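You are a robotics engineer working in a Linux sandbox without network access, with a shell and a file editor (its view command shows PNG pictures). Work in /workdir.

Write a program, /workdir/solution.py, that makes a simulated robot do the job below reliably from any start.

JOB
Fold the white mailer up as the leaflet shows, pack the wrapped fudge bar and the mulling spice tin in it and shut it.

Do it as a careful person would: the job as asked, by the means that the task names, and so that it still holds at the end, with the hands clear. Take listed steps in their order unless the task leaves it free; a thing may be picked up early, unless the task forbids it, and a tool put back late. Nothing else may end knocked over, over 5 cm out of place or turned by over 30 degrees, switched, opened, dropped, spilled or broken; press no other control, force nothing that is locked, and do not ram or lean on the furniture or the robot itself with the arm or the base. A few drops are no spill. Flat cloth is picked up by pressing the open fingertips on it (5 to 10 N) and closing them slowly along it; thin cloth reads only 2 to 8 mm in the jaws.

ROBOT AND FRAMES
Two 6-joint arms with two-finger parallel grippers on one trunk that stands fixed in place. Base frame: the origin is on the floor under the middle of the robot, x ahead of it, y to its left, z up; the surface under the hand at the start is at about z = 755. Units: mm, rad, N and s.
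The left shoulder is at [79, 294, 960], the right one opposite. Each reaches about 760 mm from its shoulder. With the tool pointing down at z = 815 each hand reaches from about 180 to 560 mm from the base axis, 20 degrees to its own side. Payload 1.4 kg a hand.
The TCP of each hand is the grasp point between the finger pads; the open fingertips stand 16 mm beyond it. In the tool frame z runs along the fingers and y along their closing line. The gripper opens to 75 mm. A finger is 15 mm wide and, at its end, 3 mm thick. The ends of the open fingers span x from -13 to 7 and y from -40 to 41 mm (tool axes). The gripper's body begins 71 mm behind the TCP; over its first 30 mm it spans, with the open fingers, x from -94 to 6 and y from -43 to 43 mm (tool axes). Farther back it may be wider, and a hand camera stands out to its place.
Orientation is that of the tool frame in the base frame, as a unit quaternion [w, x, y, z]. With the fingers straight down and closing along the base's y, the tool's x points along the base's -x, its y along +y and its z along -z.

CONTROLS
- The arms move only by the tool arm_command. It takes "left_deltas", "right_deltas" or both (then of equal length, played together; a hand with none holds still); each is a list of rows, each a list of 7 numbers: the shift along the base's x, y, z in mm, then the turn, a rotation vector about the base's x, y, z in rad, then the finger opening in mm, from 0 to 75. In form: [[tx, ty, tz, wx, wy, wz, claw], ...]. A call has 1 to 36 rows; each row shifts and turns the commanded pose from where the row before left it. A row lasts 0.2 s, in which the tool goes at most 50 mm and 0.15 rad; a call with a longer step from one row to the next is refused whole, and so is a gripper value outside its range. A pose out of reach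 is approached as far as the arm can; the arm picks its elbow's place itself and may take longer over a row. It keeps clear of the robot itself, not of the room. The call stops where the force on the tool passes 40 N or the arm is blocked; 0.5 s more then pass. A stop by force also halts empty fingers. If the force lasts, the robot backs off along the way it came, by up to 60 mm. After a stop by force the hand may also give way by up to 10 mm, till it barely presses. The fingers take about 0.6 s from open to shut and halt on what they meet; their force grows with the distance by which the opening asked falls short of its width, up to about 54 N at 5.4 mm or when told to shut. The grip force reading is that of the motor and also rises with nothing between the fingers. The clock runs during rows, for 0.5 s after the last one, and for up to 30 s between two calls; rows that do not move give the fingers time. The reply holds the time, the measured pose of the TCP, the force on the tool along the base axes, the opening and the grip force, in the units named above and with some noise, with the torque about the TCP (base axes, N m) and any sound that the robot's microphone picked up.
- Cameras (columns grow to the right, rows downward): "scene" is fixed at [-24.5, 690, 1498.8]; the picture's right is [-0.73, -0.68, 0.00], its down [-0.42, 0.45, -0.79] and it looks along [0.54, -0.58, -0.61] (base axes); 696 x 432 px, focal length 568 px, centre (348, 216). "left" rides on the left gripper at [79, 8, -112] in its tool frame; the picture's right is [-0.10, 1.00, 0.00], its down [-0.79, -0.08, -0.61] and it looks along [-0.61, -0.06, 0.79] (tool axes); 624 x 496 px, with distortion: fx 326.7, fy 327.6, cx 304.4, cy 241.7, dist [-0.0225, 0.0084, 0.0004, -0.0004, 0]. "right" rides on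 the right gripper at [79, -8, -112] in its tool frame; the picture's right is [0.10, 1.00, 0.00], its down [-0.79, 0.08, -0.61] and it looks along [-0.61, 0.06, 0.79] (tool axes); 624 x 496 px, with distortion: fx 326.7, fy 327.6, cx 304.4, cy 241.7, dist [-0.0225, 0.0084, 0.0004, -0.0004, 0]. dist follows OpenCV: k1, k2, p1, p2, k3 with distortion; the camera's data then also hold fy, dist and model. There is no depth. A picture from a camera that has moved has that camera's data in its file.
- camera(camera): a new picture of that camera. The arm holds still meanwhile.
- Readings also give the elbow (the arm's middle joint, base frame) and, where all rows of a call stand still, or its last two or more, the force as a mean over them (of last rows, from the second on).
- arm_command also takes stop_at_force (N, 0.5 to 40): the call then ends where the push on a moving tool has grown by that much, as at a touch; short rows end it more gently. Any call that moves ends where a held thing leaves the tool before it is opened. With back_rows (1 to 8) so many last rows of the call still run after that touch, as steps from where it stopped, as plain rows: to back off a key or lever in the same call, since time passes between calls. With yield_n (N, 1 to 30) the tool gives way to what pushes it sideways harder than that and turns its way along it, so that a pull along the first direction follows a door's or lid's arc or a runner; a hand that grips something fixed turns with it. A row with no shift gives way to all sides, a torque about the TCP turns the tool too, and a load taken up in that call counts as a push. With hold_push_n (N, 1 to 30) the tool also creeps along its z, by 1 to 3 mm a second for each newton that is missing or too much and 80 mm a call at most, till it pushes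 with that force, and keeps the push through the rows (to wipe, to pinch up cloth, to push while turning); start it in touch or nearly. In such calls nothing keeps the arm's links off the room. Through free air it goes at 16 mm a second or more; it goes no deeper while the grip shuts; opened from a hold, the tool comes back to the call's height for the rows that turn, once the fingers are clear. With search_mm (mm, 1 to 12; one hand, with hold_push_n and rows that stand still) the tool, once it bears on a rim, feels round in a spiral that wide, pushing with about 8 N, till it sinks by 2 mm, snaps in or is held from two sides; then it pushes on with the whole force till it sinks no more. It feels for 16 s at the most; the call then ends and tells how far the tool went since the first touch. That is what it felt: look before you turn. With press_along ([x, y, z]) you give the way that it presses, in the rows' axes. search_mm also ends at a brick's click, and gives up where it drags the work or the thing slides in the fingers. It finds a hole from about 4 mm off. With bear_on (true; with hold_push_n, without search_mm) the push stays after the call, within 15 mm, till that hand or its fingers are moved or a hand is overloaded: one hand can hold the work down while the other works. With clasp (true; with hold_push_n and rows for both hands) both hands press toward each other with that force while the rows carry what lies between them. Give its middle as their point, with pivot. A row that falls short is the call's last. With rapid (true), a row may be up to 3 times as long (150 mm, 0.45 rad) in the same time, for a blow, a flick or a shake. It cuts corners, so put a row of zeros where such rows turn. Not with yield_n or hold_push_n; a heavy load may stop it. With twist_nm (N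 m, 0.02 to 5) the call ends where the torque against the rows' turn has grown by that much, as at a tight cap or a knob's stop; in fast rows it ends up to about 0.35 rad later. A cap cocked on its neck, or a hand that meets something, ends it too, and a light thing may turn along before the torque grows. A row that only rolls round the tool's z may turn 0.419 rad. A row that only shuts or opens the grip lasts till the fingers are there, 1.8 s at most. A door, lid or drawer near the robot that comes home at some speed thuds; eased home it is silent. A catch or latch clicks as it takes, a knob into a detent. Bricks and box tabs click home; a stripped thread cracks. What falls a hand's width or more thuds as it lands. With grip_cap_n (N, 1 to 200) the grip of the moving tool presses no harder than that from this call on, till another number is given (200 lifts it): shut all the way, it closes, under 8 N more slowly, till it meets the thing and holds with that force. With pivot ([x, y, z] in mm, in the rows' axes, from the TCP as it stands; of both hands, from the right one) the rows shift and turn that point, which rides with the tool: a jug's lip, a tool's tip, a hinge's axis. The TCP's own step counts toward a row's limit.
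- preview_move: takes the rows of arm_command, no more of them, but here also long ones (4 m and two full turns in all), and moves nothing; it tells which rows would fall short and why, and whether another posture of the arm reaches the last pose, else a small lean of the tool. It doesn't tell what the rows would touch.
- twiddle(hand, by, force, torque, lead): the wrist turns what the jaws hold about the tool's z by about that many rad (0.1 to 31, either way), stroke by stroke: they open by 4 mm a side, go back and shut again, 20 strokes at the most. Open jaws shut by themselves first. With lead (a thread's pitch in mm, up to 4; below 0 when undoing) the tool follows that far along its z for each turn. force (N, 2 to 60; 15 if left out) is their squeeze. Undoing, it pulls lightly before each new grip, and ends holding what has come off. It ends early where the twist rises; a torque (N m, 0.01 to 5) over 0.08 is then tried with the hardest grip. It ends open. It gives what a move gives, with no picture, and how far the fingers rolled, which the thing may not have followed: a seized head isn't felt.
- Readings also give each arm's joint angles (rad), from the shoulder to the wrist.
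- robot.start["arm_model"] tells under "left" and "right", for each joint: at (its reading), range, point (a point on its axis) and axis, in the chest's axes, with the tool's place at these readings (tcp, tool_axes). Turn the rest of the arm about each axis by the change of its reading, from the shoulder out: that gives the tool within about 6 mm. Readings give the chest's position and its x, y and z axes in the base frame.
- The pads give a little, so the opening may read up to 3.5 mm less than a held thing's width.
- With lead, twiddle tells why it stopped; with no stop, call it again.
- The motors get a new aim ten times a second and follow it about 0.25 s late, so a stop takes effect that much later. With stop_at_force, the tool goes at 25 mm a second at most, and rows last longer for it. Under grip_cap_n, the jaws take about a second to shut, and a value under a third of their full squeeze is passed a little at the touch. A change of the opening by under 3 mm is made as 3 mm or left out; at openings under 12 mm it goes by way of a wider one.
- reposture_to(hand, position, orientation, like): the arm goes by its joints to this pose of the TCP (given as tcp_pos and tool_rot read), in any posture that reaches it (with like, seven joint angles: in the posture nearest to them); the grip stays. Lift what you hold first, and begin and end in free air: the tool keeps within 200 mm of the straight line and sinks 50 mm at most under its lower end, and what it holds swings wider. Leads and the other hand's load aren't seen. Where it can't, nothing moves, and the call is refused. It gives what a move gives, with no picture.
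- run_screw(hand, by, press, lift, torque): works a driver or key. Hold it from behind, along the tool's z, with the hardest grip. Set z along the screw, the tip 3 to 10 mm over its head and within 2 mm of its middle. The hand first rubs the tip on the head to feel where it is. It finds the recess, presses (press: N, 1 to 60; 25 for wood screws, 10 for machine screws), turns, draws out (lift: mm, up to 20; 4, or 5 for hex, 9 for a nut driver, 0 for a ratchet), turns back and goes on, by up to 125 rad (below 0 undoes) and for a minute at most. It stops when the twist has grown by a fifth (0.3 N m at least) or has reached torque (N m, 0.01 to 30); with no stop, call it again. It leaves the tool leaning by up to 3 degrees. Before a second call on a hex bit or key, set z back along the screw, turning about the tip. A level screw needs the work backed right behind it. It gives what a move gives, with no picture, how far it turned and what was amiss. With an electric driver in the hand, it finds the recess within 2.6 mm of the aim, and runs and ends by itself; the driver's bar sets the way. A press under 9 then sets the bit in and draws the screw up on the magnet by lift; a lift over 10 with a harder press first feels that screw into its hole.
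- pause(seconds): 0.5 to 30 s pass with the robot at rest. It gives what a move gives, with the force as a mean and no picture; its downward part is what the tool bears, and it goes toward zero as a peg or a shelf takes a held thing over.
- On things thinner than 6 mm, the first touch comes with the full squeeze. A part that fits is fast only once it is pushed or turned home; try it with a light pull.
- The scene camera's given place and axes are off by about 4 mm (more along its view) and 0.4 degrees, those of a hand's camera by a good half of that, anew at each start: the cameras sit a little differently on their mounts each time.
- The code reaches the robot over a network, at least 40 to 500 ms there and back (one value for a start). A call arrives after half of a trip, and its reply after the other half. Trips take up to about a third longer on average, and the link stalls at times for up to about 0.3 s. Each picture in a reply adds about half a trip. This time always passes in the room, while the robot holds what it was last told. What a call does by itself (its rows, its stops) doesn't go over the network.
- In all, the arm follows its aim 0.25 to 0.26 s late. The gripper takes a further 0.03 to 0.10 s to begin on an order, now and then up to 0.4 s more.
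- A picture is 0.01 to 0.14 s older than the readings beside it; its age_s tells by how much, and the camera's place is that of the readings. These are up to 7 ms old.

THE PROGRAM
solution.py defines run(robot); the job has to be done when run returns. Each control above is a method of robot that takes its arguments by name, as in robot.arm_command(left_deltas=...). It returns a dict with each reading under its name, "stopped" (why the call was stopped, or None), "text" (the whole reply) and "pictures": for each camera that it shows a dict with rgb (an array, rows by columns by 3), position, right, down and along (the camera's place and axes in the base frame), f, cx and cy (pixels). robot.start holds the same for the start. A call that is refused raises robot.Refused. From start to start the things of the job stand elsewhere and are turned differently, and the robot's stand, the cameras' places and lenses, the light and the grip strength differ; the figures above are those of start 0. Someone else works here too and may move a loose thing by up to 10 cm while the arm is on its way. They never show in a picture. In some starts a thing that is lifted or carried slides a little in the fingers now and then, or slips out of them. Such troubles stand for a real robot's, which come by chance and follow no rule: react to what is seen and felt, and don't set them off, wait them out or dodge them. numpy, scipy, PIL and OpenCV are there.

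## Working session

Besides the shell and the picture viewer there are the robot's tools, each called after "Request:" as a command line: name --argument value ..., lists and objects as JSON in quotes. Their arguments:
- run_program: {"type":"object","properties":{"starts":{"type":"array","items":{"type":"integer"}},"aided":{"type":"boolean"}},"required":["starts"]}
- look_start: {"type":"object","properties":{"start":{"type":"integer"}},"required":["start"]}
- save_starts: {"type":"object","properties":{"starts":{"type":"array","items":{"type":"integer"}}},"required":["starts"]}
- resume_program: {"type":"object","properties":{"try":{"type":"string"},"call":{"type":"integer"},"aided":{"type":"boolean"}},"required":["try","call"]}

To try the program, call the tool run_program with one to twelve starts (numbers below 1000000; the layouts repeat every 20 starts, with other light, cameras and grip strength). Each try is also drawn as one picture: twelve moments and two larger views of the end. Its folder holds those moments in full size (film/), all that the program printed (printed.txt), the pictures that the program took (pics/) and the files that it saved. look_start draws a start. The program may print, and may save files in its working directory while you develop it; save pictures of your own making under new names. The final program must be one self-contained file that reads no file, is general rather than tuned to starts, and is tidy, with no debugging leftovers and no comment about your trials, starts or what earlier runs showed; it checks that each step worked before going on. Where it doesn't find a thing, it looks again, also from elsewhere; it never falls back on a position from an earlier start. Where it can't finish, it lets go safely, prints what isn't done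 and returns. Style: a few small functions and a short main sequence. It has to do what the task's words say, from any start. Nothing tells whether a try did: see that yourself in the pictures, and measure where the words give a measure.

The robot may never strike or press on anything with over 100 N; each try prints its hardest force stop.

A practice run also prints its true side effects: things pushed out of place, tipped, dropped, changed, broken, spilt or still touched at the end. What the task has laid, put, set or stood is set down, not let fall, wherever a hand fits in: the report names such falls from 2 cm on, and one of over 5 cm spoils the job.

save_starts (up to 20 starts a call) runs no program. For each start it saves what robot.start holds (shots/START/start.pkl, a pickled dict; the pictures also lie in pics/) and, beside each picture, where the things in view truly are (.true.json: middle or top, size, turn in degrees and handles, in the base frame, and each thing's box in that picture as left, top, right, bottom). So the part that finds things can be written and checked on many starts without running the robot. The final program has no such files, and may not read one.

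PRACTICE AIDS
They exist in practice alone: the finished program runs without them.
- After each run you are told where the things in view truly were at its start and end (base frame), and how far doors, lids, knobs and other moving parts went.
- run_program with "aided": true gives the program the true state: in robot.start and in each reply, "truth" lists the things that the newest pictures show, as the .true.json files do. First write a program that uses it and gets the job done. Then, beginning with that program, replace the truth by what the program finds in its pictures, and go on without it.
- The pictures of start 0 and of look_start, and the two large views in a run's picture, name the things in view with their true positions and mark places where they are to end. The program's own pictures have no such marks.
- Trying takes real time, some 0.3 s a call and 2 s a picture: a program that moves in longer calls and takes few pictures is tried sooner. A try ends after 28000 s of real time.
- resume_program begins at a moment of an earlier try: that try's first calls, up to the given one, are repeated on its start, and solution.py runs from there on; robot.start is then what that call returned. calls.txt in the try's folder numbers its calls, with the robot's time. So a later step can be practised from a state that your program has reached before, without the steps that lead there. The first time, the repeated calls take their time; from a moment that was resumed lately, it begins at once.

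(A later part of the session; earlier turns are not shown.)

```bash
cd /workdir && wc -l src/*.py && cat src/a_base.py
```

```text
  561 src/a_base.py
  223 src/b_bench.py
  595 src/c_steps.py
 1379 total
"""Fold the white mailer, pack the fudge bar and the spice tin in it and shut it.

Lengths are in mm, angles in degrees and forces in N. A hand's pose is that of its fingertips in the mailer's frame:
the origin is on the table under the middle of the mailer's floor, x points toward its lid and y to the left.
A hand, or a side of the mailer, is named by the sign s of its y.
"""
import copy
import re
from contextlib import contextmanager, suppress
from functools import partial
from typing import NamedTuple

import cv2
import numpy as np
from scipy.optimize import least_squares
from scipy.spatial.transform import Rotation

LEFT, RIGHT = 1, -1
SIDES = {LEFT: 'left', RIGHT: 'right'}
TABLE = 755.0


class Stuck(Exception):
    """A step did not work."""


def require(condition, trouble):
    if not condition:
        raise Stuck(trouble)


# ---------------------------------------------------------------- geometry

def vec(*a):
    return np.array(a, float)


def unit(v):
    return v / (np.linalg.norm(v, axis=-1, keepdims=True) + 1e-12)


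def turn(v):
    return cv2.Rodrigues(np.radians(np.asarray(v, float)))[0]


def turn_of(R):
    return np.degrees(Rotation.from_matrix(R[:3, :3]).as_rotvec())


def rx(angle):
    return turn((angle, 0, 0))


def ry(angle):
    return turn((0, angle, 0))


def rz(angle):
    return turn((0, 0, angle))


def rigid(R=np.eye(3), p=(0, 0, 0)):
    T = np.eye(4)
    T[:3, :3], T[:3, 3] = R, p
    return T


def about(point, R):
    return rigid(R, point - R @ point)


def shift(x=0, y=0, z=0):
    return rigid(p=(x, y, z))


def apply(T, P):
    return np.asarray(P, float) @ T[:3, :3].T + T[:3, 3]


def inv(T):
    return rigid(T[:3, :3].T, -T[:3, :3].T @ T[:3, 3])


def blend(A, B, f):
    return rigid(turn(f * turn_of(B @ inv(A))) @ A[:3, :3], A[:3, 3] + f * (B - A)[:3, 3])


def distance(A, B):
    return np.linalg.norm((A - B)[:3, 3])


def yaw_of(T):
    return np.degrees(np.arctan2(T[1, 0], T[0, 0]))


def inside(outline, P):
    a = np.array(outline, float)
    b = np.roll(a, -1, 0)
    x, y = P[..., :1], P[..., 1:2]
    cut = a[:, 0] + (y - a[:, 1]) * (b[:, 0] - a[:, 0]) / (b[:, 1] - a[:, 1] + 1e-12)
    return (((a[:, 1] > y) != (b[:, 1] > y)) & (x < cut)).sum(-1) % 2 == 1


def hand(s, p, yaw=0, pitch=0, roll=0):
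    """A pose of the left hand, or its mirror image for the right. Unturned, the fingers point down and the camera
    looks ahead; pitch lifts the fingers that way, roll swings them to the left and yaw turns all about the vertical."""
    return rigid(rz(s * yaw) @ rx(s * roll) @ ry(180 - pitch), (p[0], s * p[1], p[2]))


def withdrawn(pose, by):
    return pose @ shift(z=-by)


def down(force):
    return vec(0, 0, -force)


# ---------------------------------------------------------------- the arms

JOINTS = [0, 1, 3, 4, 5, 6]
JOINT_STIFFNESS = vec(80, 80, 80, 10, 10, 10) * 1000
JOINT_LAG = np.radians([[-0.17, -0.5, -0.7, -0.18, -0.35, -0.25], [0.17, 0.75, 0.18, 0.48, 0.3, 0.25]])
JOINT_ERROR = np.radians([0.7, 0.7, 0.7, 2.5, 2.5, 2.5])
TIP = shift(6, 0, 15)
CAMERA_MOUNT = {LEFT: rigid(turn((-28.45, -31.35, 91.77)), (79.5, 7.9, -112.2)),
                RIGHT: rigid(turn((-30.58, -27.70, 81.11)), (79.3, -7.6, -111.5))}
FINGER_OUTLINE = vec((8.3, 15.2, -35.8), (8.1, 6.3, -13.9), (8.0, 1.4, 15.0), (8.5, 0, 15.3), (-4.9, 0, 12.3),
                     (-26.3, 0, -12))
FINGER_PARTS = [vec((8.5, 0, 15.3), (8, 1.4, 15), (-5, 0, 12.3), (8, 6.3, -14), (8, 0, -14), (-28, 0, -14),
                    (-28, 5, -14)),
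                vec((8, 6.3, -14), (8, 0, -14), (-28, 0, -14), (8, 26, -64), (8, 0, -64), (-75, 0, -64),
                    (-75, 26, -64))]
HAND_BODY = vec(*[(x, y, z) for x in (-94, 10) for y in (-48, 48) for z in (-60, -125)])


class Arm:
    """One arm: its kinematics, the errors of its readings and the pose that it was last told."""

    def __init__(self, s, start):
        self.name = SIDES[s]
        model, chest = start['arm_model'][self.name], vec(*start['chest position'])
        self.home = np.array(model['at'])[JOINTS]
        self.limits = np.array(model['range'])[JOINTS]
        self.points = np.array(model['point'])[JOINTS] + chest
        self.axes = unit(np.array(model['axis'])[JOINTS])
        self.rest = rigid(Rotation.from_matrix(np.array(model['tool_axes']).T).as_matrix(), model['tcp'] + chest)
        self.offsets, self.bias = np.zeros(6), np.zeros(3)
        self.mount, self.lag = CAMERA_MOUNT[s], JOINT_LAG.copy()
        self.read(start)
        self.grip = self.width
        self.restart()
        self.stopped = False

    def read(self, reply):
        w, *xyz = reply[self.name + '_tool_rot']
        self.reading = rigid(Rotation.from_quat([*xyz, w]).as_matrix(), reply[self.name + '_tcp_pos'])
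        self.q = self.solve(self.reading, np.array(reply[self.name + '_joint angles'])[JOINTS])
        self.width = reply[self.name + '_width']

    def restart(self):
        """After a stop, the robot takes the measured pose as its command."""
        self.told, self.push, self.stopped = self.reading, np.zeros((2, 3)), True
        self.wanted, self.loaded, self.rising = self.q, self.q, np.zeros(6, int)

    def chain(self, q):
        T, points, axes = np.eye(4), [], []
        for point, axis, angle in zip(self.points, self.axes, np.degrees(q - self.home)):
            points.append(apply(T, point))
            axes.append(T[:3, :3] @ axis)
            T = T @ about(point, turn(axis * angle))
        return T @ self.rest, np.array(points), np.array(axes)

    def solve(self, goal, q):
        for _ in range(40):
            T, points, axes = self.chain(q)
            miss = np.r_[(goal - T)[:3, 3], 200 * np.radians(turn_of(goal @ inv(T)))]
            if np.abs(miss).max() < 0.03:
                return q
            J = np.vstack([np.cross(axes, T[:3, 3] - points).T, 200 * axes.T])
            step = np.linalg.solve(J.T @ J + 30 * np.eye(6), J.T @ miss)
            q = np.clip(q + step * min(1, 0.3 / np.abs(step).max()), *(self.limits + [-0.3, 0.3]).T)
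        raise Stuck(f'the {self.name} hand cannot reach {goal[:3, 3].round()}')

    def tool(self, q):
        """Where the tool truly is at these joint readings."""
        return shift(*self.bias) @ self.chain(q + self.offsets)[0]

    def joints_for(self, tips, q):
        return self.solve(shift(*-self.bias) @ tips @ inv(TIP), q + self.offsets) - self.offsets

    def row(self, tips, push, grip):
        """The next row. It leads the soft joints by their friction and by as much as the push bends them."""
        self.wanted, self.push, self.grip = self.joints_for(tips, self.wanted), push, grip
        T, points, axes = self.chain(self.wanted)
        torques = np.cross(axes, (T @ TIP)[:3, 3] - points) @ push[0] + axes @ push[1]
        loaded = self.wanted + torques / JOINT_STIFFNESS
        self.rising = np.where(np.abs(loaded - self.loaded) > 4e-4, loaded > self.loaded, self.rising)
        self.loaded = loaded
        T = self.chain(np.clip(loaded + self.lag[self.rising, range(6)], *(self.limits + [0.02, -0.02]).T))[0]
        step, spin = (T - self.told)[:3, 3], turn_of(T @ inv(self.told))
        step, spin = step / max(1, np.linalg.norm(step) / 49), spin / max(1, np.linalg.norm(spin) / 8.5)
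        self.told = rigid(turn(spin) @ self.told[:3, :3], self.told[:3, 3] + step)
        return [*step.tolist(), *np.radians(spin).tolist(), float(grip)]

    def learn_lag(self):
        """Put what is missing in free air down to friction, or after a stop to the command that the robot took."""
        if self.stopped:
            wanted, self.stopped = self.chain(self.wanted)[0], False
            self.told = rigid((self.reading @ inv(wanted) @ self.told)[:3, :3],
                              (self.told + self.reading - wanted)[:3, 3])
        else:
            miss = np.clip(self.wanted - self.q, -0.01, 0.01)
            self.lag[self.rising, range(6)] += 0.8 * miss
            self.rising = np.where(np.abs(miss) > 1e-3, miss > 0, self.rising)

    def hand_parts(self):
        fingers = [part * (1, s, 1) + (0, s * self.width / 2, 0) for s in SIDES for part in FINGER_PARTS]
        return [apply(self.tool(self.q), part) for part in fingers + [HAND_BODY]]


# ---------------------------------------------------------------- pictures

IMAGE_WEIGHT = 0.3


class View:
    """One picture, with its lens and the pose of its camera. Its methods take points in the camera's frame.

    An edge is a point on a border, with two neighbours: one outward, where it is mostly darker, and one along it."""

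    def __init__(self, picture):
        self.rgb = picture['rgb']
        axes = np.column_stack([picture['right'], picture['down'], picture['along']])
        self.pose = rigid(Rotation.from_matrix(axes).as_matrix(), picture['position'])
        self.focal = vec(picture['f'], picture.get('fy', picture['f']))
        self.centre = vec(picture['cx'], picture['cy'])
        self.dist = picture.get('dist', (0, 0))
        self.smooth = cv2.GaussianBlur(self.rgb.astype('f4'), (0, 0), 0.6)
        self.hidden = np.ones(self.rgb.shape[:2], 'u1')
        self.hidden[2:-2, 2:-2] = 0

    def project(self, P):
        xy = P[..., :2] / np.maximum(P[..., 2:], 5)
        r = np.minimum((xy ** 2).sum(-1, keepdims=True), 2)
        return self.centre + self.focal * xy * (1 + r * (self.dist[0] + r * self.dist[1]))

    def hide(self, P, margin):
        if P[:, 2].max() > 5:
            hull = cv2.convexHull(np.clip(self.project(P), -5000, 5000).astype('i4'))
            cv2.fillConvexPoly(self.hidden, hull, 1)
            cv2.polylines(self.hidden, [hull], True, 1, 2 * margin)

    def trace(self, edges):
        """The pixels of edges, and their normals toward the dark side."""
        uv, outward, onward = self.project(edges).transpose(1, 0, 2)
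        normal = unit(onward - uv)[:, ::-1] * (1, -1)
        return uv, normal * np.sign(np.sum(normal * (outward - uv), 1, keepdims=True))

    def steps(self, edges, reach, rising):
        """Across each edge, the five clearest steps in colour within reach: their offsets in pixels and their weights,
        in which a step to a brighter colour counts by the factor rising. Also tells which edges are in view."""
        uv, normal = self.trace(edges)
        out = np.arange(-reach - 1, reach + 1.1, 0.5)
        at = (uv[:, None] + normal[:, None] * out[:, None]).astype('f4')
        along = np.float32(normal[:, None, ::-1] * (1, -1))
        line = np.mean([cv2.remap(self.smooth, at + d * along, None, cv2.INTER_LINEAR) for d in (-1.5, 0, 1.5)], 0)
        free = cv2.remap(self.hidden, at, None, cv2.INTER_NEAREST, borderValue=1) == 0
        free &= edges[:, :1, 2] > 25
        drop = line[:, :-2] - line[:, 2:]
        size = np.sqrt(np.mean(drop ** 2, -1))
        before, height, after = size[:, :-2], size[:, 1:-1], size[:, 2:]
        weight = (height >= before) * (height > after) * free[:, 2:-2] * np.maximum(height - 2, 0) / (height + 4)
        weight *= np.where(drop[:, 1:-1, 2] > 0, 1, rising)
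        offset = out[2:-2] + 0.25 * (before - after) / np.minimum(before - 2 * height + after, -1e-6)
        best = np.argsort(-weight, 1)[:, :5]
        return np.take_along_axis(offset, best, 1), np.take_along_axis(weight, best, 1), free[:, len(out) // 2]

    def step_maps(self, reach):
        """For eight directions: how much each pixel speaks for a step within reach of it."""
        level = np.log(self.smooth.min(-1) + 20)
        slope = (cv2.Sobel(level, -1, 1, 0) + 1j * cv2.Sobel(level, -1, 0, 1)) / 8
        disc = cv2.getStructuringElement(cv2.MORPH_ELLIPSE, (2 * reach + 1,) * 2)
        maps = []
        for k in range(8):
            fall = -slope * np.exp(-1j * k * np.pi / 4)
            clear = np.clip((fall.real - 0.7 * np.abs(fall.imag) - 0.015) / 0.05, 0, 1) * (self.hidden == 0)
            near = cv2.dilate(clear, disc)
            maps.append((near - 0.25 - 0.5 * cv2.blur(near, (61, 61))) * (self.hidden == 0))
        return np.array(maps)

    def support(self, maps, edges, shifts=np.zeros((1, 3))):
        """How much the picture speaks for the edges at each of the shifts."""
        direction = np.rint(np.arctan2(*self.trace(edges)[1].T[::-1]) * 4 / np.pi).astype(int) % 8
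        uv = np.clip(self.project(edges[:, 0] + shifts[:, None]) + 0.5, 0, np.array(maps.shape[:0:-1]) - 1).astype(int)
        return maps[direction, uv[..., 1], uv[..., 0]].sum(1)

    def fit(self, shape, spread, reaches, rising=0):
        """Fit a shape's parameters, which lie within about spread of zero, to the steps in the picture.

        shape(x) picks the edges that show at x and gives the function that places them. For each reach, many
        scattered trials are drawn toward the steps near them, and the one that explains most of them is kept."""
        x, random = np.zeros(len(spread)), np.random.default_rng(0)
        for reach in reaches:
            place = shape(x)
            uv, normal = self.trace(place(x))
            offset, weight, _ = self.steps(place(x), reach, rising)
            J = np.column_stack([np.sum((self.project(place(x + d)[:, 0]) - uv) * normal, 1) / 0.01
                                 for d in 0.01 * np.eye(len(x))])
            trials = random.normal(size=(40, len(x))) * spread
            trials *= np.linspace(0, 0.6 * reach, 40)[:, None] / (np.abs(trials @ J.T).mean(1, keepdims=True) + reach / 4)
            for width in np.geomspace(max(1, reach / 3), 0.8, 10):
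                miss = offset - (trials @ J.T)[..., None]
                near = 1 / (1 + (miss / width) ** 2)
                pull = IMAGE_WEIGHT * weight * near ** 2 / width ** 2
                score = IMAGE_WEIGHT * np.max(weight * near, 2).sum(1) - np.sum(((x + trials) / spread) ** 2, 1)
                trials += np.linalg.solve(J.T @ (pull.sum(2)[..., None] * J) + np.diag(spread ** -2),
                                          (np.sum(pull * miss, 2) @ J - (x + trials) / spread ** 2)[..., None])[..., 0]
            x = x + trials[score.argmax()]
        return x

    def agreement(self, edges, rising=0):
        """How many of the edges the picture bears out, and how many are in view."""
        offset, weight, in_view = self.steps(edges, 2, rising)
        return np.sum(np.any((np.abs(offset) < 1.3) & (weight > 0.15), 1)), in_view.sum()


def edges_along(points, spacing, outward):
    """Edges at even spacing on a polyline; outward(point, direction) points to their dark side."""
    edges = []
    for a, b in zip(points[:-1], points[1:]):
        n, onward = max(1, int(np.linalg.norm(b - a) / spacing)), unit(b - a)
        for p in a + np.outer((np.arange(n) + 0.5) / n, b - a):
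            edges.append((p, p + 0.1 * unit(outward(p, onward)), p + 0.1 * onward))
    return np.array(edges)


def edges_around(outline, spacing, sense=1):
    """Edges on a level outline that is bright inside (sense 1) or dark inside (sense -1)."""
    sense *= np.sign(cv2.contourArea(np.float32(outline), True))
    return edges_along(np.c_[outline, np.zeros(len(outline))], spacing, lambda p, t: np.cross(t, (0, 0, sense)))


def nudged(pose, x, pivot):
    return shift(*x[:3]) @ about(pivot, turn(x[3:6])) @ pose


def fit_mount(view, arm):
    """Where a hand's camera sits, from the outline of its dark fingers."""
    eye = arm.mount[:3, 3]
    edges = np.vstack([edges_along(FINGER_OUTLINE * (1, s, 1) + (0, s * arm.width / 2, 0), 1.5,
                                   lambda p, t: s * np.cross(t, p - eye)) for s in SIDES])
    view = copy.copy(view)
    view.hidden = 0 * view.hidden
    x = view.fit(lambda _: lambda x: apply(inv(shift(*x) @ arm.mount), edges), vec(4, 4, 4), (14, 8, 4, 2.5))
    return shift(*x) @ arm.mount


# ---------------------------------------------------------------- the mailer

CARD = 3.0


def part(s, name):
    return f'{SIDES[s]} {name}'


def mailer_panels():
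    """name: (parent, point on its crease, axis of its fold, outline), as the blank lies flat."""
    def mirrored(*half):
        return list(half) + [(x, -y) for x, y in half[::-1]]
    front = mirrored((-54, 86.5), (-116, 86.5), (-116, 10.5), (-108.5, 7.5), (-105.5, 0.1))
    flap = mirrored((220, 74), (257, 74), (265, 72.5), (271, 68), (275.5, 62), (277, 54))
    ear = [(57.3, 87), (57.3, 133), (60.5, 137), (98, 137), (113, 112), (114, 87)]
    wing = [(118, 79), (121, 92), (127, 101), (137, 111), (150, 122), (162, 131), (196, 131), (215, 79)]
    panels = {'floor': (None, (0, 0), (1, 0, 0), mirrored((-54, 88), (54, 88))),
              'front': ('floor', (-54, 0), (0, 1, 0), front),
              'back': ('floor', (54, 0), (0, -1, 0), mirrored((54, 86.5), (115, 86.5))),
              'lid': ('back', (115, 0), (0, -1, 0), mirrored((115, 78), (220, 78))),
              'flap': ('lid', (220, 0), (0, -1, 0), flap)}
    for s in SIDES:
        for name, parent, crease, outline in (
                ('front ear', 'front', 85.3, [(-x, y) for x, y in ear]),
                ('back ear', 'back', 85.3, ear),
                ('wing', 'lid', 77.3, wing),
                ('outer', 'floor', 88.3, [(56, 88), (56, 150), (-56, 150), (-56, 88)]),
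                ('top', part(s, 'outer'), 149.4, [(52, 150), (52, 156), (-52, 156), (-52, 150)]),
                ('inner', part(s, 'top'), 155.6, [(52, 156), (49.5, 218), (-49.5, 218), (-52, 156)])):
            panels[part(s, name)] = (parent, (0, s * crease), (s, 0, 0), [(x, s * y) for x, y in outline])
    return panels


PANELS = mailer_panels()
SLOTS = [[(x, y), (x, y + 4.5), (x + 22.3, y + 4.5), (x + 22.3, y), (x, y)] for x in (17.8, -40.1) for y in (80.5, -85)]


def blank_edges():
    """The edges of all slots and panels on both faces of the flat blank. For each, the number of its panel and that
    of the panel which folds there: 0 for a cut edge."""
    found = [(edge, 0, 0) for slot in SLOTS for edge in edges_around(slot, 3, -1)]
    for k, (name, (parent, _, _, outline)) in enumerate(PANELS.items()):
        edges = edges_around(outline + outline[:1], 3)
        beyond = edges[:, 0] + 20 * (edges[:, 1] - edges[:, 0])
        crease = np.max([max(j, k) * inside(panel[3], beyond) for j, (other, panel) in enumerate(PANELS.items())
                         if name == panel[0] or other == parent], 0)
        found += [(edge, k, j) for edge, j in zip(edges, crease)]
    return map(np.array, zip(*[(edge + (0, 0, z), k, j) for edge, k, j in found for z in (0, CARD)]))


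EDGES, EDGE_PANEL, EDGE_CREASE = blank_edges()


def panel_poses(angles):
    """Each panel's map from the flat blank to the mailer's frame."""
    poses = {}
    for name, (parent, crease, axis, _) in PANELS.items():
        fold = about(vec(*crease, CARD / 2), turn(angles.get(name, 0) * vec(*axis)))
        poses[name] = poses.get(parent, np.eye(4)) @ fold
    return poses


def on_panel(name, point, angles):
    """Where a point of the flat blank lies once folded, and which way its panel goes on folding."""
    pose = panel_poses(angles)[name]
    return apply(pose, point), pose[:3, 2]


def folded(numbers, angles):
    stack = np.array(list(panel_poses(angles).values()))[EDGE_PANEL[numbers]]
    return EDGES[numbers] @ stack[:, :3, :3].transpose(0, 2, 1) + stack[:, None, :3, 3]


def in_sight(P, eye, angles, panel=-1):
    """Which of these points no panel but their own hides from an eye."""
    seen = np.ones(len(P), bool)
    for k, (name, pose) in enumerate(panel_poses(angles).items()):
        a, b = (apply(inv(pose), p) for p in (eye, P))
        f = (a[2] - CARD * (a[2] > 0)) / (a[2] - b[:, 2] + 1e-9)
        seen &= ~((f > 0) & (f < 0.999) & (panel != k) & inside(PANELS[name][3], a + f[:, None] * (b - a)))
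    return seen


def edges_in_sight(eye, angles):
    """The numbers of the edges that show to an eye: the borders of faces and of cut sides that are turned to it."""
    eyes = np.array([apply(inv(pose), eye) for pose in panel_poses(angles).values()])[EDGE_PANEL]
    face = (eyes[:, 2] > CARD / 2) == (EDGES[:, 0, 2] > 0)
    side = np.sum(unit(eyes - EDGES[:, 0]) * unit(EDGES[:, 1] - EDGES[:, 0]), 1) > 0.4
    bent = np.abs([angles.get(name, 0) for name in PANELS])[EDGE_CREASE] > 35
    shown = np.flatnonzero(np.where(EDGE_CREASE, face & bent, face | side))
    return shown[in_sight(folded(shown, angles)[:, 0], eye, angles, EDGE_PANEL[shown])]


def mailer_edges(camera, angles):
    """The edges that show to a camera: those that stand out against the room, and the others."""
    eye = camera[:3, 3]
    shown = edges_in_sight(eye, angles)
    edges = folded(shown, angles)
    P, outward, onward = edges.transpose(1, 0, 2)
    across = unit(np.cross(P - eye, onward - P))
    beside = P + 2 * across * np.sign(np.sum(across * (outward - P), 1, keepdims=True))
    outline = in_sight(eye + 10 * (beside - eye), eye, angles, EDGE_PANEL[shown])
    return edges[outline], edges[~outline]


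def search_place(view, camera, angles, span):
    """Slide and turn the mailer on the table by up to span: the best support, and the camera's pose in its frame."""
    edges, maps = mailer_edges(camera, angles)[0][::2], view.step_maps(5)
    steps = np.arange(-span, span + 1, 4)
    shifts = vec(*[(x, y, 0) for x in steps for y in steps])
    found = []
    for yaw in 2.5 * np.arange(-min(span // 8, 12), min(span // 8, 12) + 1):
        support = view.support(maps, apply(inv(camera) @ rigid(rz(yaw)), edges), shifts @ camera[:3, :3])
        support -= (np.linalg.norm(shifts, axis=1) + 2 * abs(yaw)) / span
        found.append((support.max(), inv(rigid(rz(yaw), shifts[support.argmax()])) @ camera))
    return max(found, key=lambda place: place[0])


def search_angles(view, camera, angles, loose):
    """Try each loose crease through its range (name: low, high) and keep the angle with the best support."""
    maps, angles = view.step_maps(3), dict(angles)
    either_way = np.maximum(maps, np.roll(maps, 4, 0)) - 0.1
    for name in [name for name in PANELS if name in loose]:
        def support(angle):
            outline, inner = (apply(inv(camera), edges) for edges in mailer_edges(camera, {**angles, name: angle}))
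            return view.support(maps, outline)[0] + view.support(either_way, inner)[0] - abs(angle - angles[name]) / 30
        angles[name] = max([angles[name], *np.arange(*loose[name], 3.0)], key=support)
    return angles


def fit_mailer(view, camera, angles, loose, spread, reaches):
    """Refine the camera's pose in the mailer's frame and the loose creases; also gives the matches and edges."""
    def state(x):
        moved = {name: angles[name] + d for name, d in zip(loose, x[6:])}
        return nudged(camera, x, apply(camera, (0, 0, 140))), {**angles, **moved}

    def shape(x):
        pose, now = state(x)
        shown = edges_in_sight(pose[:3, 3], now)

        def place(x):
            pose, now = state(x)
            return apply(inv(pose), folded(shown, now))
        return place
    camera, angles = state(view.fit(shape, np.r_[spread, [5.0] * len(loose)], reaches, 0.7))
    return camera, angles, *view.agreement(apply(inv(camera), np.vstack(mailer_edges(camera, angles))), 0.7)


# ---------------------------------------------------------------- the things to pack

class Item(NamedTuple):
    """A flat thing with a white label on top; tint is the step in hues from the label to its rim."""
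    name: str
    side: int
    size: tuple
    label: tuple
    tint: tuple


FUDGE = Item('fudge bar', LEFT, (92, 46, 18), (59.5, 36), (-0.19, 0.2, 0.32))
TIN = Item('spice tin', RIGHT, (81, 49, 18), (57.5, 34.5), (-0.3, -0.38, 0.24))


def hues(rgb):
    """Brightness, red against green and green against blue, such that a change of light adds the same to all pixels."""
    return np.log(np.float32(rgb) + 6) @ np.float32([(0, 1, 0), (0.4, -1, 1), (0, 0, -1)])


def search_label(view, item, middle, span):
    """Where round middle the item lies level: how many sides of its label match (up to 4), and its pose."""
    cell, tint, colours = 1.5, vec(*item.tint), hues(view.rgb)
    steps = np.arange(-span, span + 1, cell)
    grid = np.stack(np.meshgrid(steps, steps, [item.size[2]], indexing='ij'), -1)[:, :, 0]
    found = []
    for yaw in range(0, 180, 5):
        frame = middle @ rigid(rz(yaw))
        top = cv2.remap(colours, view.project(apply(inv(view.pose) @ frame, grid)).astype('f4'), None, cv2.INTER_LINEAR)
        sides = 0
        for axis in (0, 1):
            band = cv2.blur(top, (int(0.8 * item.label[1 - axis] / cell) | 1, 1)[::1 - 2 * axis])
            half = round(item.label[axis] / 2 / cell)
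            for way in (1, -1):
                rim, *label = (np.roll(band, -way * (half + d), axis) for d in (2, -1, -2, -3))
                step = rim - np.mean(label, 0)
                share = np.clip(step @ tint / (tint @ tint), 0.7, 1.2)[..., None]
                sides = sides + np.maximum(1 - np.linalg.norm(step / share - tint, axis=-1) / np.linalg.norm(tint), 0)
        i, j = np.unravel_index(sides.argmax(), sides.shape)
        found.append((sides[i, j], frame @ shift(steps[i], steps[j])))
    return max(found, key=lambda place: place[0])


def spot(view, item, middle, span, spread=vec(3, 3, 8, 0.5, 0.5, 4)):
    """The item's pose, if its label shows within span of middle; spread tells how freely it may be fitted."""
    sides, pose = search_label(view, item, middle, span + 40)
    x, y = np.array(item.label) / 2
    edges = edges_around([(x, y), (-x, y), (-x, -y), (x, -y), (x, y)], 2) + (0, 0, item.size[2])
    reach = max(3, 2 * view.focal[0] / distance(view.pose, pose))

    def moved(x):
        return pose @ nudged(np.eye(4), x, vec(0, 0, item.size[2]))
    found = moved(view.fit(lambda _: lambda x: apply(inv(view.pose) @ moved(x), edges), spread, (reach, reach, 3, 2)))
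    matches = view.agreement(apply(inv(view.pose) @ found, edges))[0]
    return found if sides > 1.5 and matches > 0.45 * len(edges) else None
```

```bash
cd /workdir && cat src/b_bench.py
```

```text
# ---------------------------------------------------------------- moving and looking

WORK_PLACE = shift(385, 0, TABLE)
FREE_GRIP = 200


class At(NamedTuple):
    """A waypoint: the fingertips' pose, the force that they exert, their opening and the force's lever."""
    pose: np.ndarray
    force: tuple = (0, 0, 0)
    grip: float = None
    lever: tuple = (0, 0, 0)


class Bench:
    """Both arms, and what is known of the mailer: its place in the room and the angles of its creases."""

    def __init__(self, robot):
        self.robot = robot
        self.arms = {s: Arm(s, robot.start) for s in SIDES}
        self.mailer = WORK_PLACE
        self.angles = dict.fromkeys(PANELS, 0.0)
        self.last_seen = {}
        self.clicks = 0

    def tips(self, s):
        return inv(self.mailer) @ self.arms[s].tool(self.arms[s].q) @ TIP

    def aim(self, s):
        return inv(self.mailer) @ self.arms[s].tool(self.arms[s].wanted) @ TIP

    def trail(self, s):
        return (self.aim(s) - self.tips(s))[:3, 3]

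    def go(self, s, *path, **options):
        self.move({s: path}, **options)

    def move(self, paths, step=30, **options):
        """Take the hands through their waypoints (or bare poses) together, by at most step in a row."""
        aims = {s: [(self.mailer @ self.aim(s), self.arms[s].push, self.arms[s].grip)] for s in paths}
        for k in range(max(map(len, paths.values()))):
            legs = {s: (aims[s][-1], self.in_room(path[k], aims[s][-1][2]) if k < len(path) else aims[s][-1])
                    for s, path in paths.items()}
            n = max(row_count(*leg, step) for leg in legs.values())
            for s, ((A, a, _), (B, b, grip)) in legs.items():
                aims[s] += [(blend(A, B, f), a + f * (b - a), grip) for f in np.arange(1, n + 1) / n]
        self.play({s: rows[1:] for s, rows in aims.items()}, **options)

    def in_room(self, at, grip):
        at = at if isinstance(at, At) else At(at)
        push = vec(at.force, np.cross(at.lever, at.force)) @ self.mailer[:3, :3].T
        return self.mailer @ at.pose, push, grip if at.grip is None else at.grip

    def play(self, aims, **options):
        """Send the aims as rows. Card that gives way between the fingers stops both arms early: go on from there."""
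        arms = {s: copy.copy(self.arms[s]) for s in aims}
        rows = {arm.name + '_deltas': [arm.row(*aim) for aim in aims[s][:36]] for s, arm in arms.items()}
        reply = self.robot.arm_command(**rows, **options)
        self.arms.update(arms)
        self.hear(reply)
        stop, done = reply['stopped'], 36
        idle = {s: [(self.mailer @ self.aim(s), arm.push, arm.grip)] for s, arm in self.arms.items() if s not in aims}
        for s, arm in self.arms.items():
            if stop or s in aims and 'out of reach' in reply['text']:
                arm.restart()
        if stop:
            require('left the tool' in stop, stop)
            if idle:
                self.play(idle)
            done = min(int(re.search(r'row (\d+)', stop)[1]), max(map(len, aims.values())) - 1)
        rest = {s: rows[done:] for s, rows in aims.items()}
        if all(rest.values()):
            self.play(rest, **options)

    def hear(self, reply):
        for arm in self.arms.values():
            arm.read(reply)
        self.clicks += sum(sounds.count('click') for sounds in re.findall(r'heard: (.*)', reply['text']))

    def grip(self, s, width, cap=FREE_GRIP, rows=3):
        """Open or shut the fingers where they are."""
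        self.play({s: [(self.mailer @ self.aim(s), self.arms[s].push, width)] * rows}, grip_cap_n=cap)

    def wait(self, seconds):
        self.hear(self.robot.pause(seconds=seconds))

    def settle(self, s):
        """In free air, make up for what is left of the joints' friction."""
        for _ in range(2):
            if np.linalg.norm(self.trail(s)) > 1.2:
                self.arms[s].learn_lag()
                self.go(s, self.aim(s))

    def look(self, camera):
        """A picture from a hand's camera, or with camera None from the fixed one; the hands are masked in it."""
        name = SIDES.get(camera, 'scene')
        view = View(self.robot.camera(camera=name)['pictures'][name])
        if camera:
            arm = self.arms[camera]
            arm.q = arm.solve(view.pose @ inv(CAMERA_MOUNT[camera]), arm.q)
            view.pose = arm.tool(arm.q) @ arm.mount
        for s, arm in self.arms.items():
            for hull in arm.hand_parts():
                view.hide(apply(inv(view.pose), hull), 5 if s == camera else 8)
        return view

    def sight(self, s, loose):
        """Measure the mailer's place and its loose creases (name: low, high) with a hand's camera. Gives the picture."""
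        view, arm = self.look(s), self.arms[s]
        for span in (32, 128):
            camera = search_place(view, inv(self.mailer) @ view.pose, self.angles, span)[1]
            angles = search_angles(view, camera, self.angles, loose)
            camera, angles, matches, count = fit_mailer(view, camera, angles, loose, vec(4, 4, 3, 1, 1, 2), (10, 6, 3))
            if matches > max(30, 0.4 * count):
                break
        else:
            raise Stuck('the mailer is not in sight')
        seen, tips = view.pose @ inv(camera), (self.mailer @ self.tips(s))[:3, 3]
        R = rz(yaw_of(seen))
        x, y, z = tips - R @ apply(inv(seen), tips)
        self.mailer, self.angles, arm.bias = rigid(R, (x, y, TABLE)), angles, arm.bias + (0, 0, TABLE - z)
        view.pose = self.mailer @ camera
        return view

    def approach(self, s, at, loose={}):
        """Go to a waypoint and look from there, once more if the mailer turns out to lie elsewhere."""
        for _ in range(3):
            expected = self.mailer
            self.go(s, at)
            view = self.sight(s, loose)
            if distance(self.mailer, expected) < 15:
                return view
        raise Stuck('the mailer does not stay in place')


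def row_count(start, end, step):
    (A, a, _), (B, b, _) = start, end
    needs = distance(A, B) / step, np.linalg.norm(turn_of(B @ inv(A))) / 6.3, np.linalg.norm(b[0] - a[0]) / 3
    return int(np.ceil(max(*needs, 0.5)))


def outlook(b, s):
    """A hand's place of rest: clear of the mailer however it is folded, and with all of it in view."""
    if b.angles[part(s, 'outer')] > 80:
        return At(hand(s, (-10, 150, 190), -90, 30), grip=0)
    return At(hand(s, (-10, 215, 205), -90, 17), grip=75)


def park(b, *hands):
    b.move({s: [outlook(b, s)] for s in hands}, step=45)


def survey(b, s, loose={}):
    """Look at the mailer from the hand's place of rest, and if that fails from nearer the robot."""
    try:
        b.approach(s, outlook(b, s), loose)
    except Stuck:
        b.approach(s, At(hand(s, (-70, 140, 200), -65, 15), grip=75), loose)
        park(b, s)


def let_go(b):
    """Open both hands a little, draw them back the way they point and park them."""
    for s in sorted(SIDES, key=lambda s: b.arms[s].push[0, 2], reverse=True):
        with suppress(Stuck, b.robot.Refused):
            pose = b.tips(s)
            if pose[2, 3] < 170:
                b.go(s, *[At(pose, grip=min(75, b.arms[s].width + 12))] * 3, grip_cap_n=FREE_GRIP)
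                b.go(s, withdrawn(pose, 70), step=10)
        with suppress(Stuck, b.robot.Refused):
            park(b, s)


# ---------------------------------------------------------------- finding the mailer

def calibrate(b, sightings):
    """Fit the arms' errors and the mailer's place to camera poses seen against the blank; gives the typical miss."""
    guess = b.mailer

    def misses(x):
        b.mailer, out = shift(*30 * x[18:20]) @ guess @ rigid(rz(30 * x[20])), [x]
        for arm, errors in zip(b.arms.values(), x[:18].reshape(2, 9)):
            arm.offsets, arm.bias = errors[:6] * JOINT_ERROR, errors[6:] * 7
        for s, q, camera in sightings:
            told, seen = b.arms[s].tool(q) @ TIP, b.mailer @ camera @ inv(b.arms[s].mount) @ TIP
            out += [(seen - told)[:3, 3], turn_of(seen @ inv(told)) / 0.35]
        return np.concatenate(out)
    x = least_squares(misses, np.zeros(21), loss='soft_l1', f_scale=1.5).x
    return np.sqrt(np.mean(misses(x)[21:] ** 2))


def sight_blank(b, s, pose, first):
    """The joint readings at a pose over the flat blank, and the camera's true pose there."""
    b.go(s, At(pose, grip=75), step=45)
    b.settle(s)
    view, arm = b.look(s), b.arms[s]
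    if first:
        arm.mount = fit_mount(view, arm)
    camera = search_place(view, inv(b.mailer) @ view.pose, b.angles, 56)[1]
    camera, _, matches, count = fit_mailer(view, camera, b.angles, {}, vec(15, 15, 15, 4, 4, 4), (30, 20, 10, 4))
    require(matches > max(30, 0.4 * count), 'the flat mailer is not in sight')
    return s, arm.q, camera


def find_mailer(b):
    """Find the flat blank, and learn from views of it how far the arms' readings are off."""
    for camera in (None, LEFT, RIGHT):
        view = b.look(camera)
        support, pose = search_place(view, inv(WORK_PLACE) @ view.pose, b.angles, 200)
        if support > 60:
            break
    require(support > 60, 'the flat mailer is not in sight')
    b.mailer = view.pose @ inv(pose)
    park(b, LEFT, RIGHT)
    sightings = []
    for s in SIDES:
        poses = (hand(s, (-50, 40, 95), -25, 12), hand(s, (40, 60, 50), -20, 10, -25), hand(s, (0, 110, 70), -80, 15),
                 hand(s, (-20, 150, 60), -90, 30))
        sightings += [sight_blank(b, s, pose, pose is poses[0]) for pose in poses]
        park(b, s)
    require(calibrate(b, sightings) < 3, 'the views of the mailer do not agree')
```

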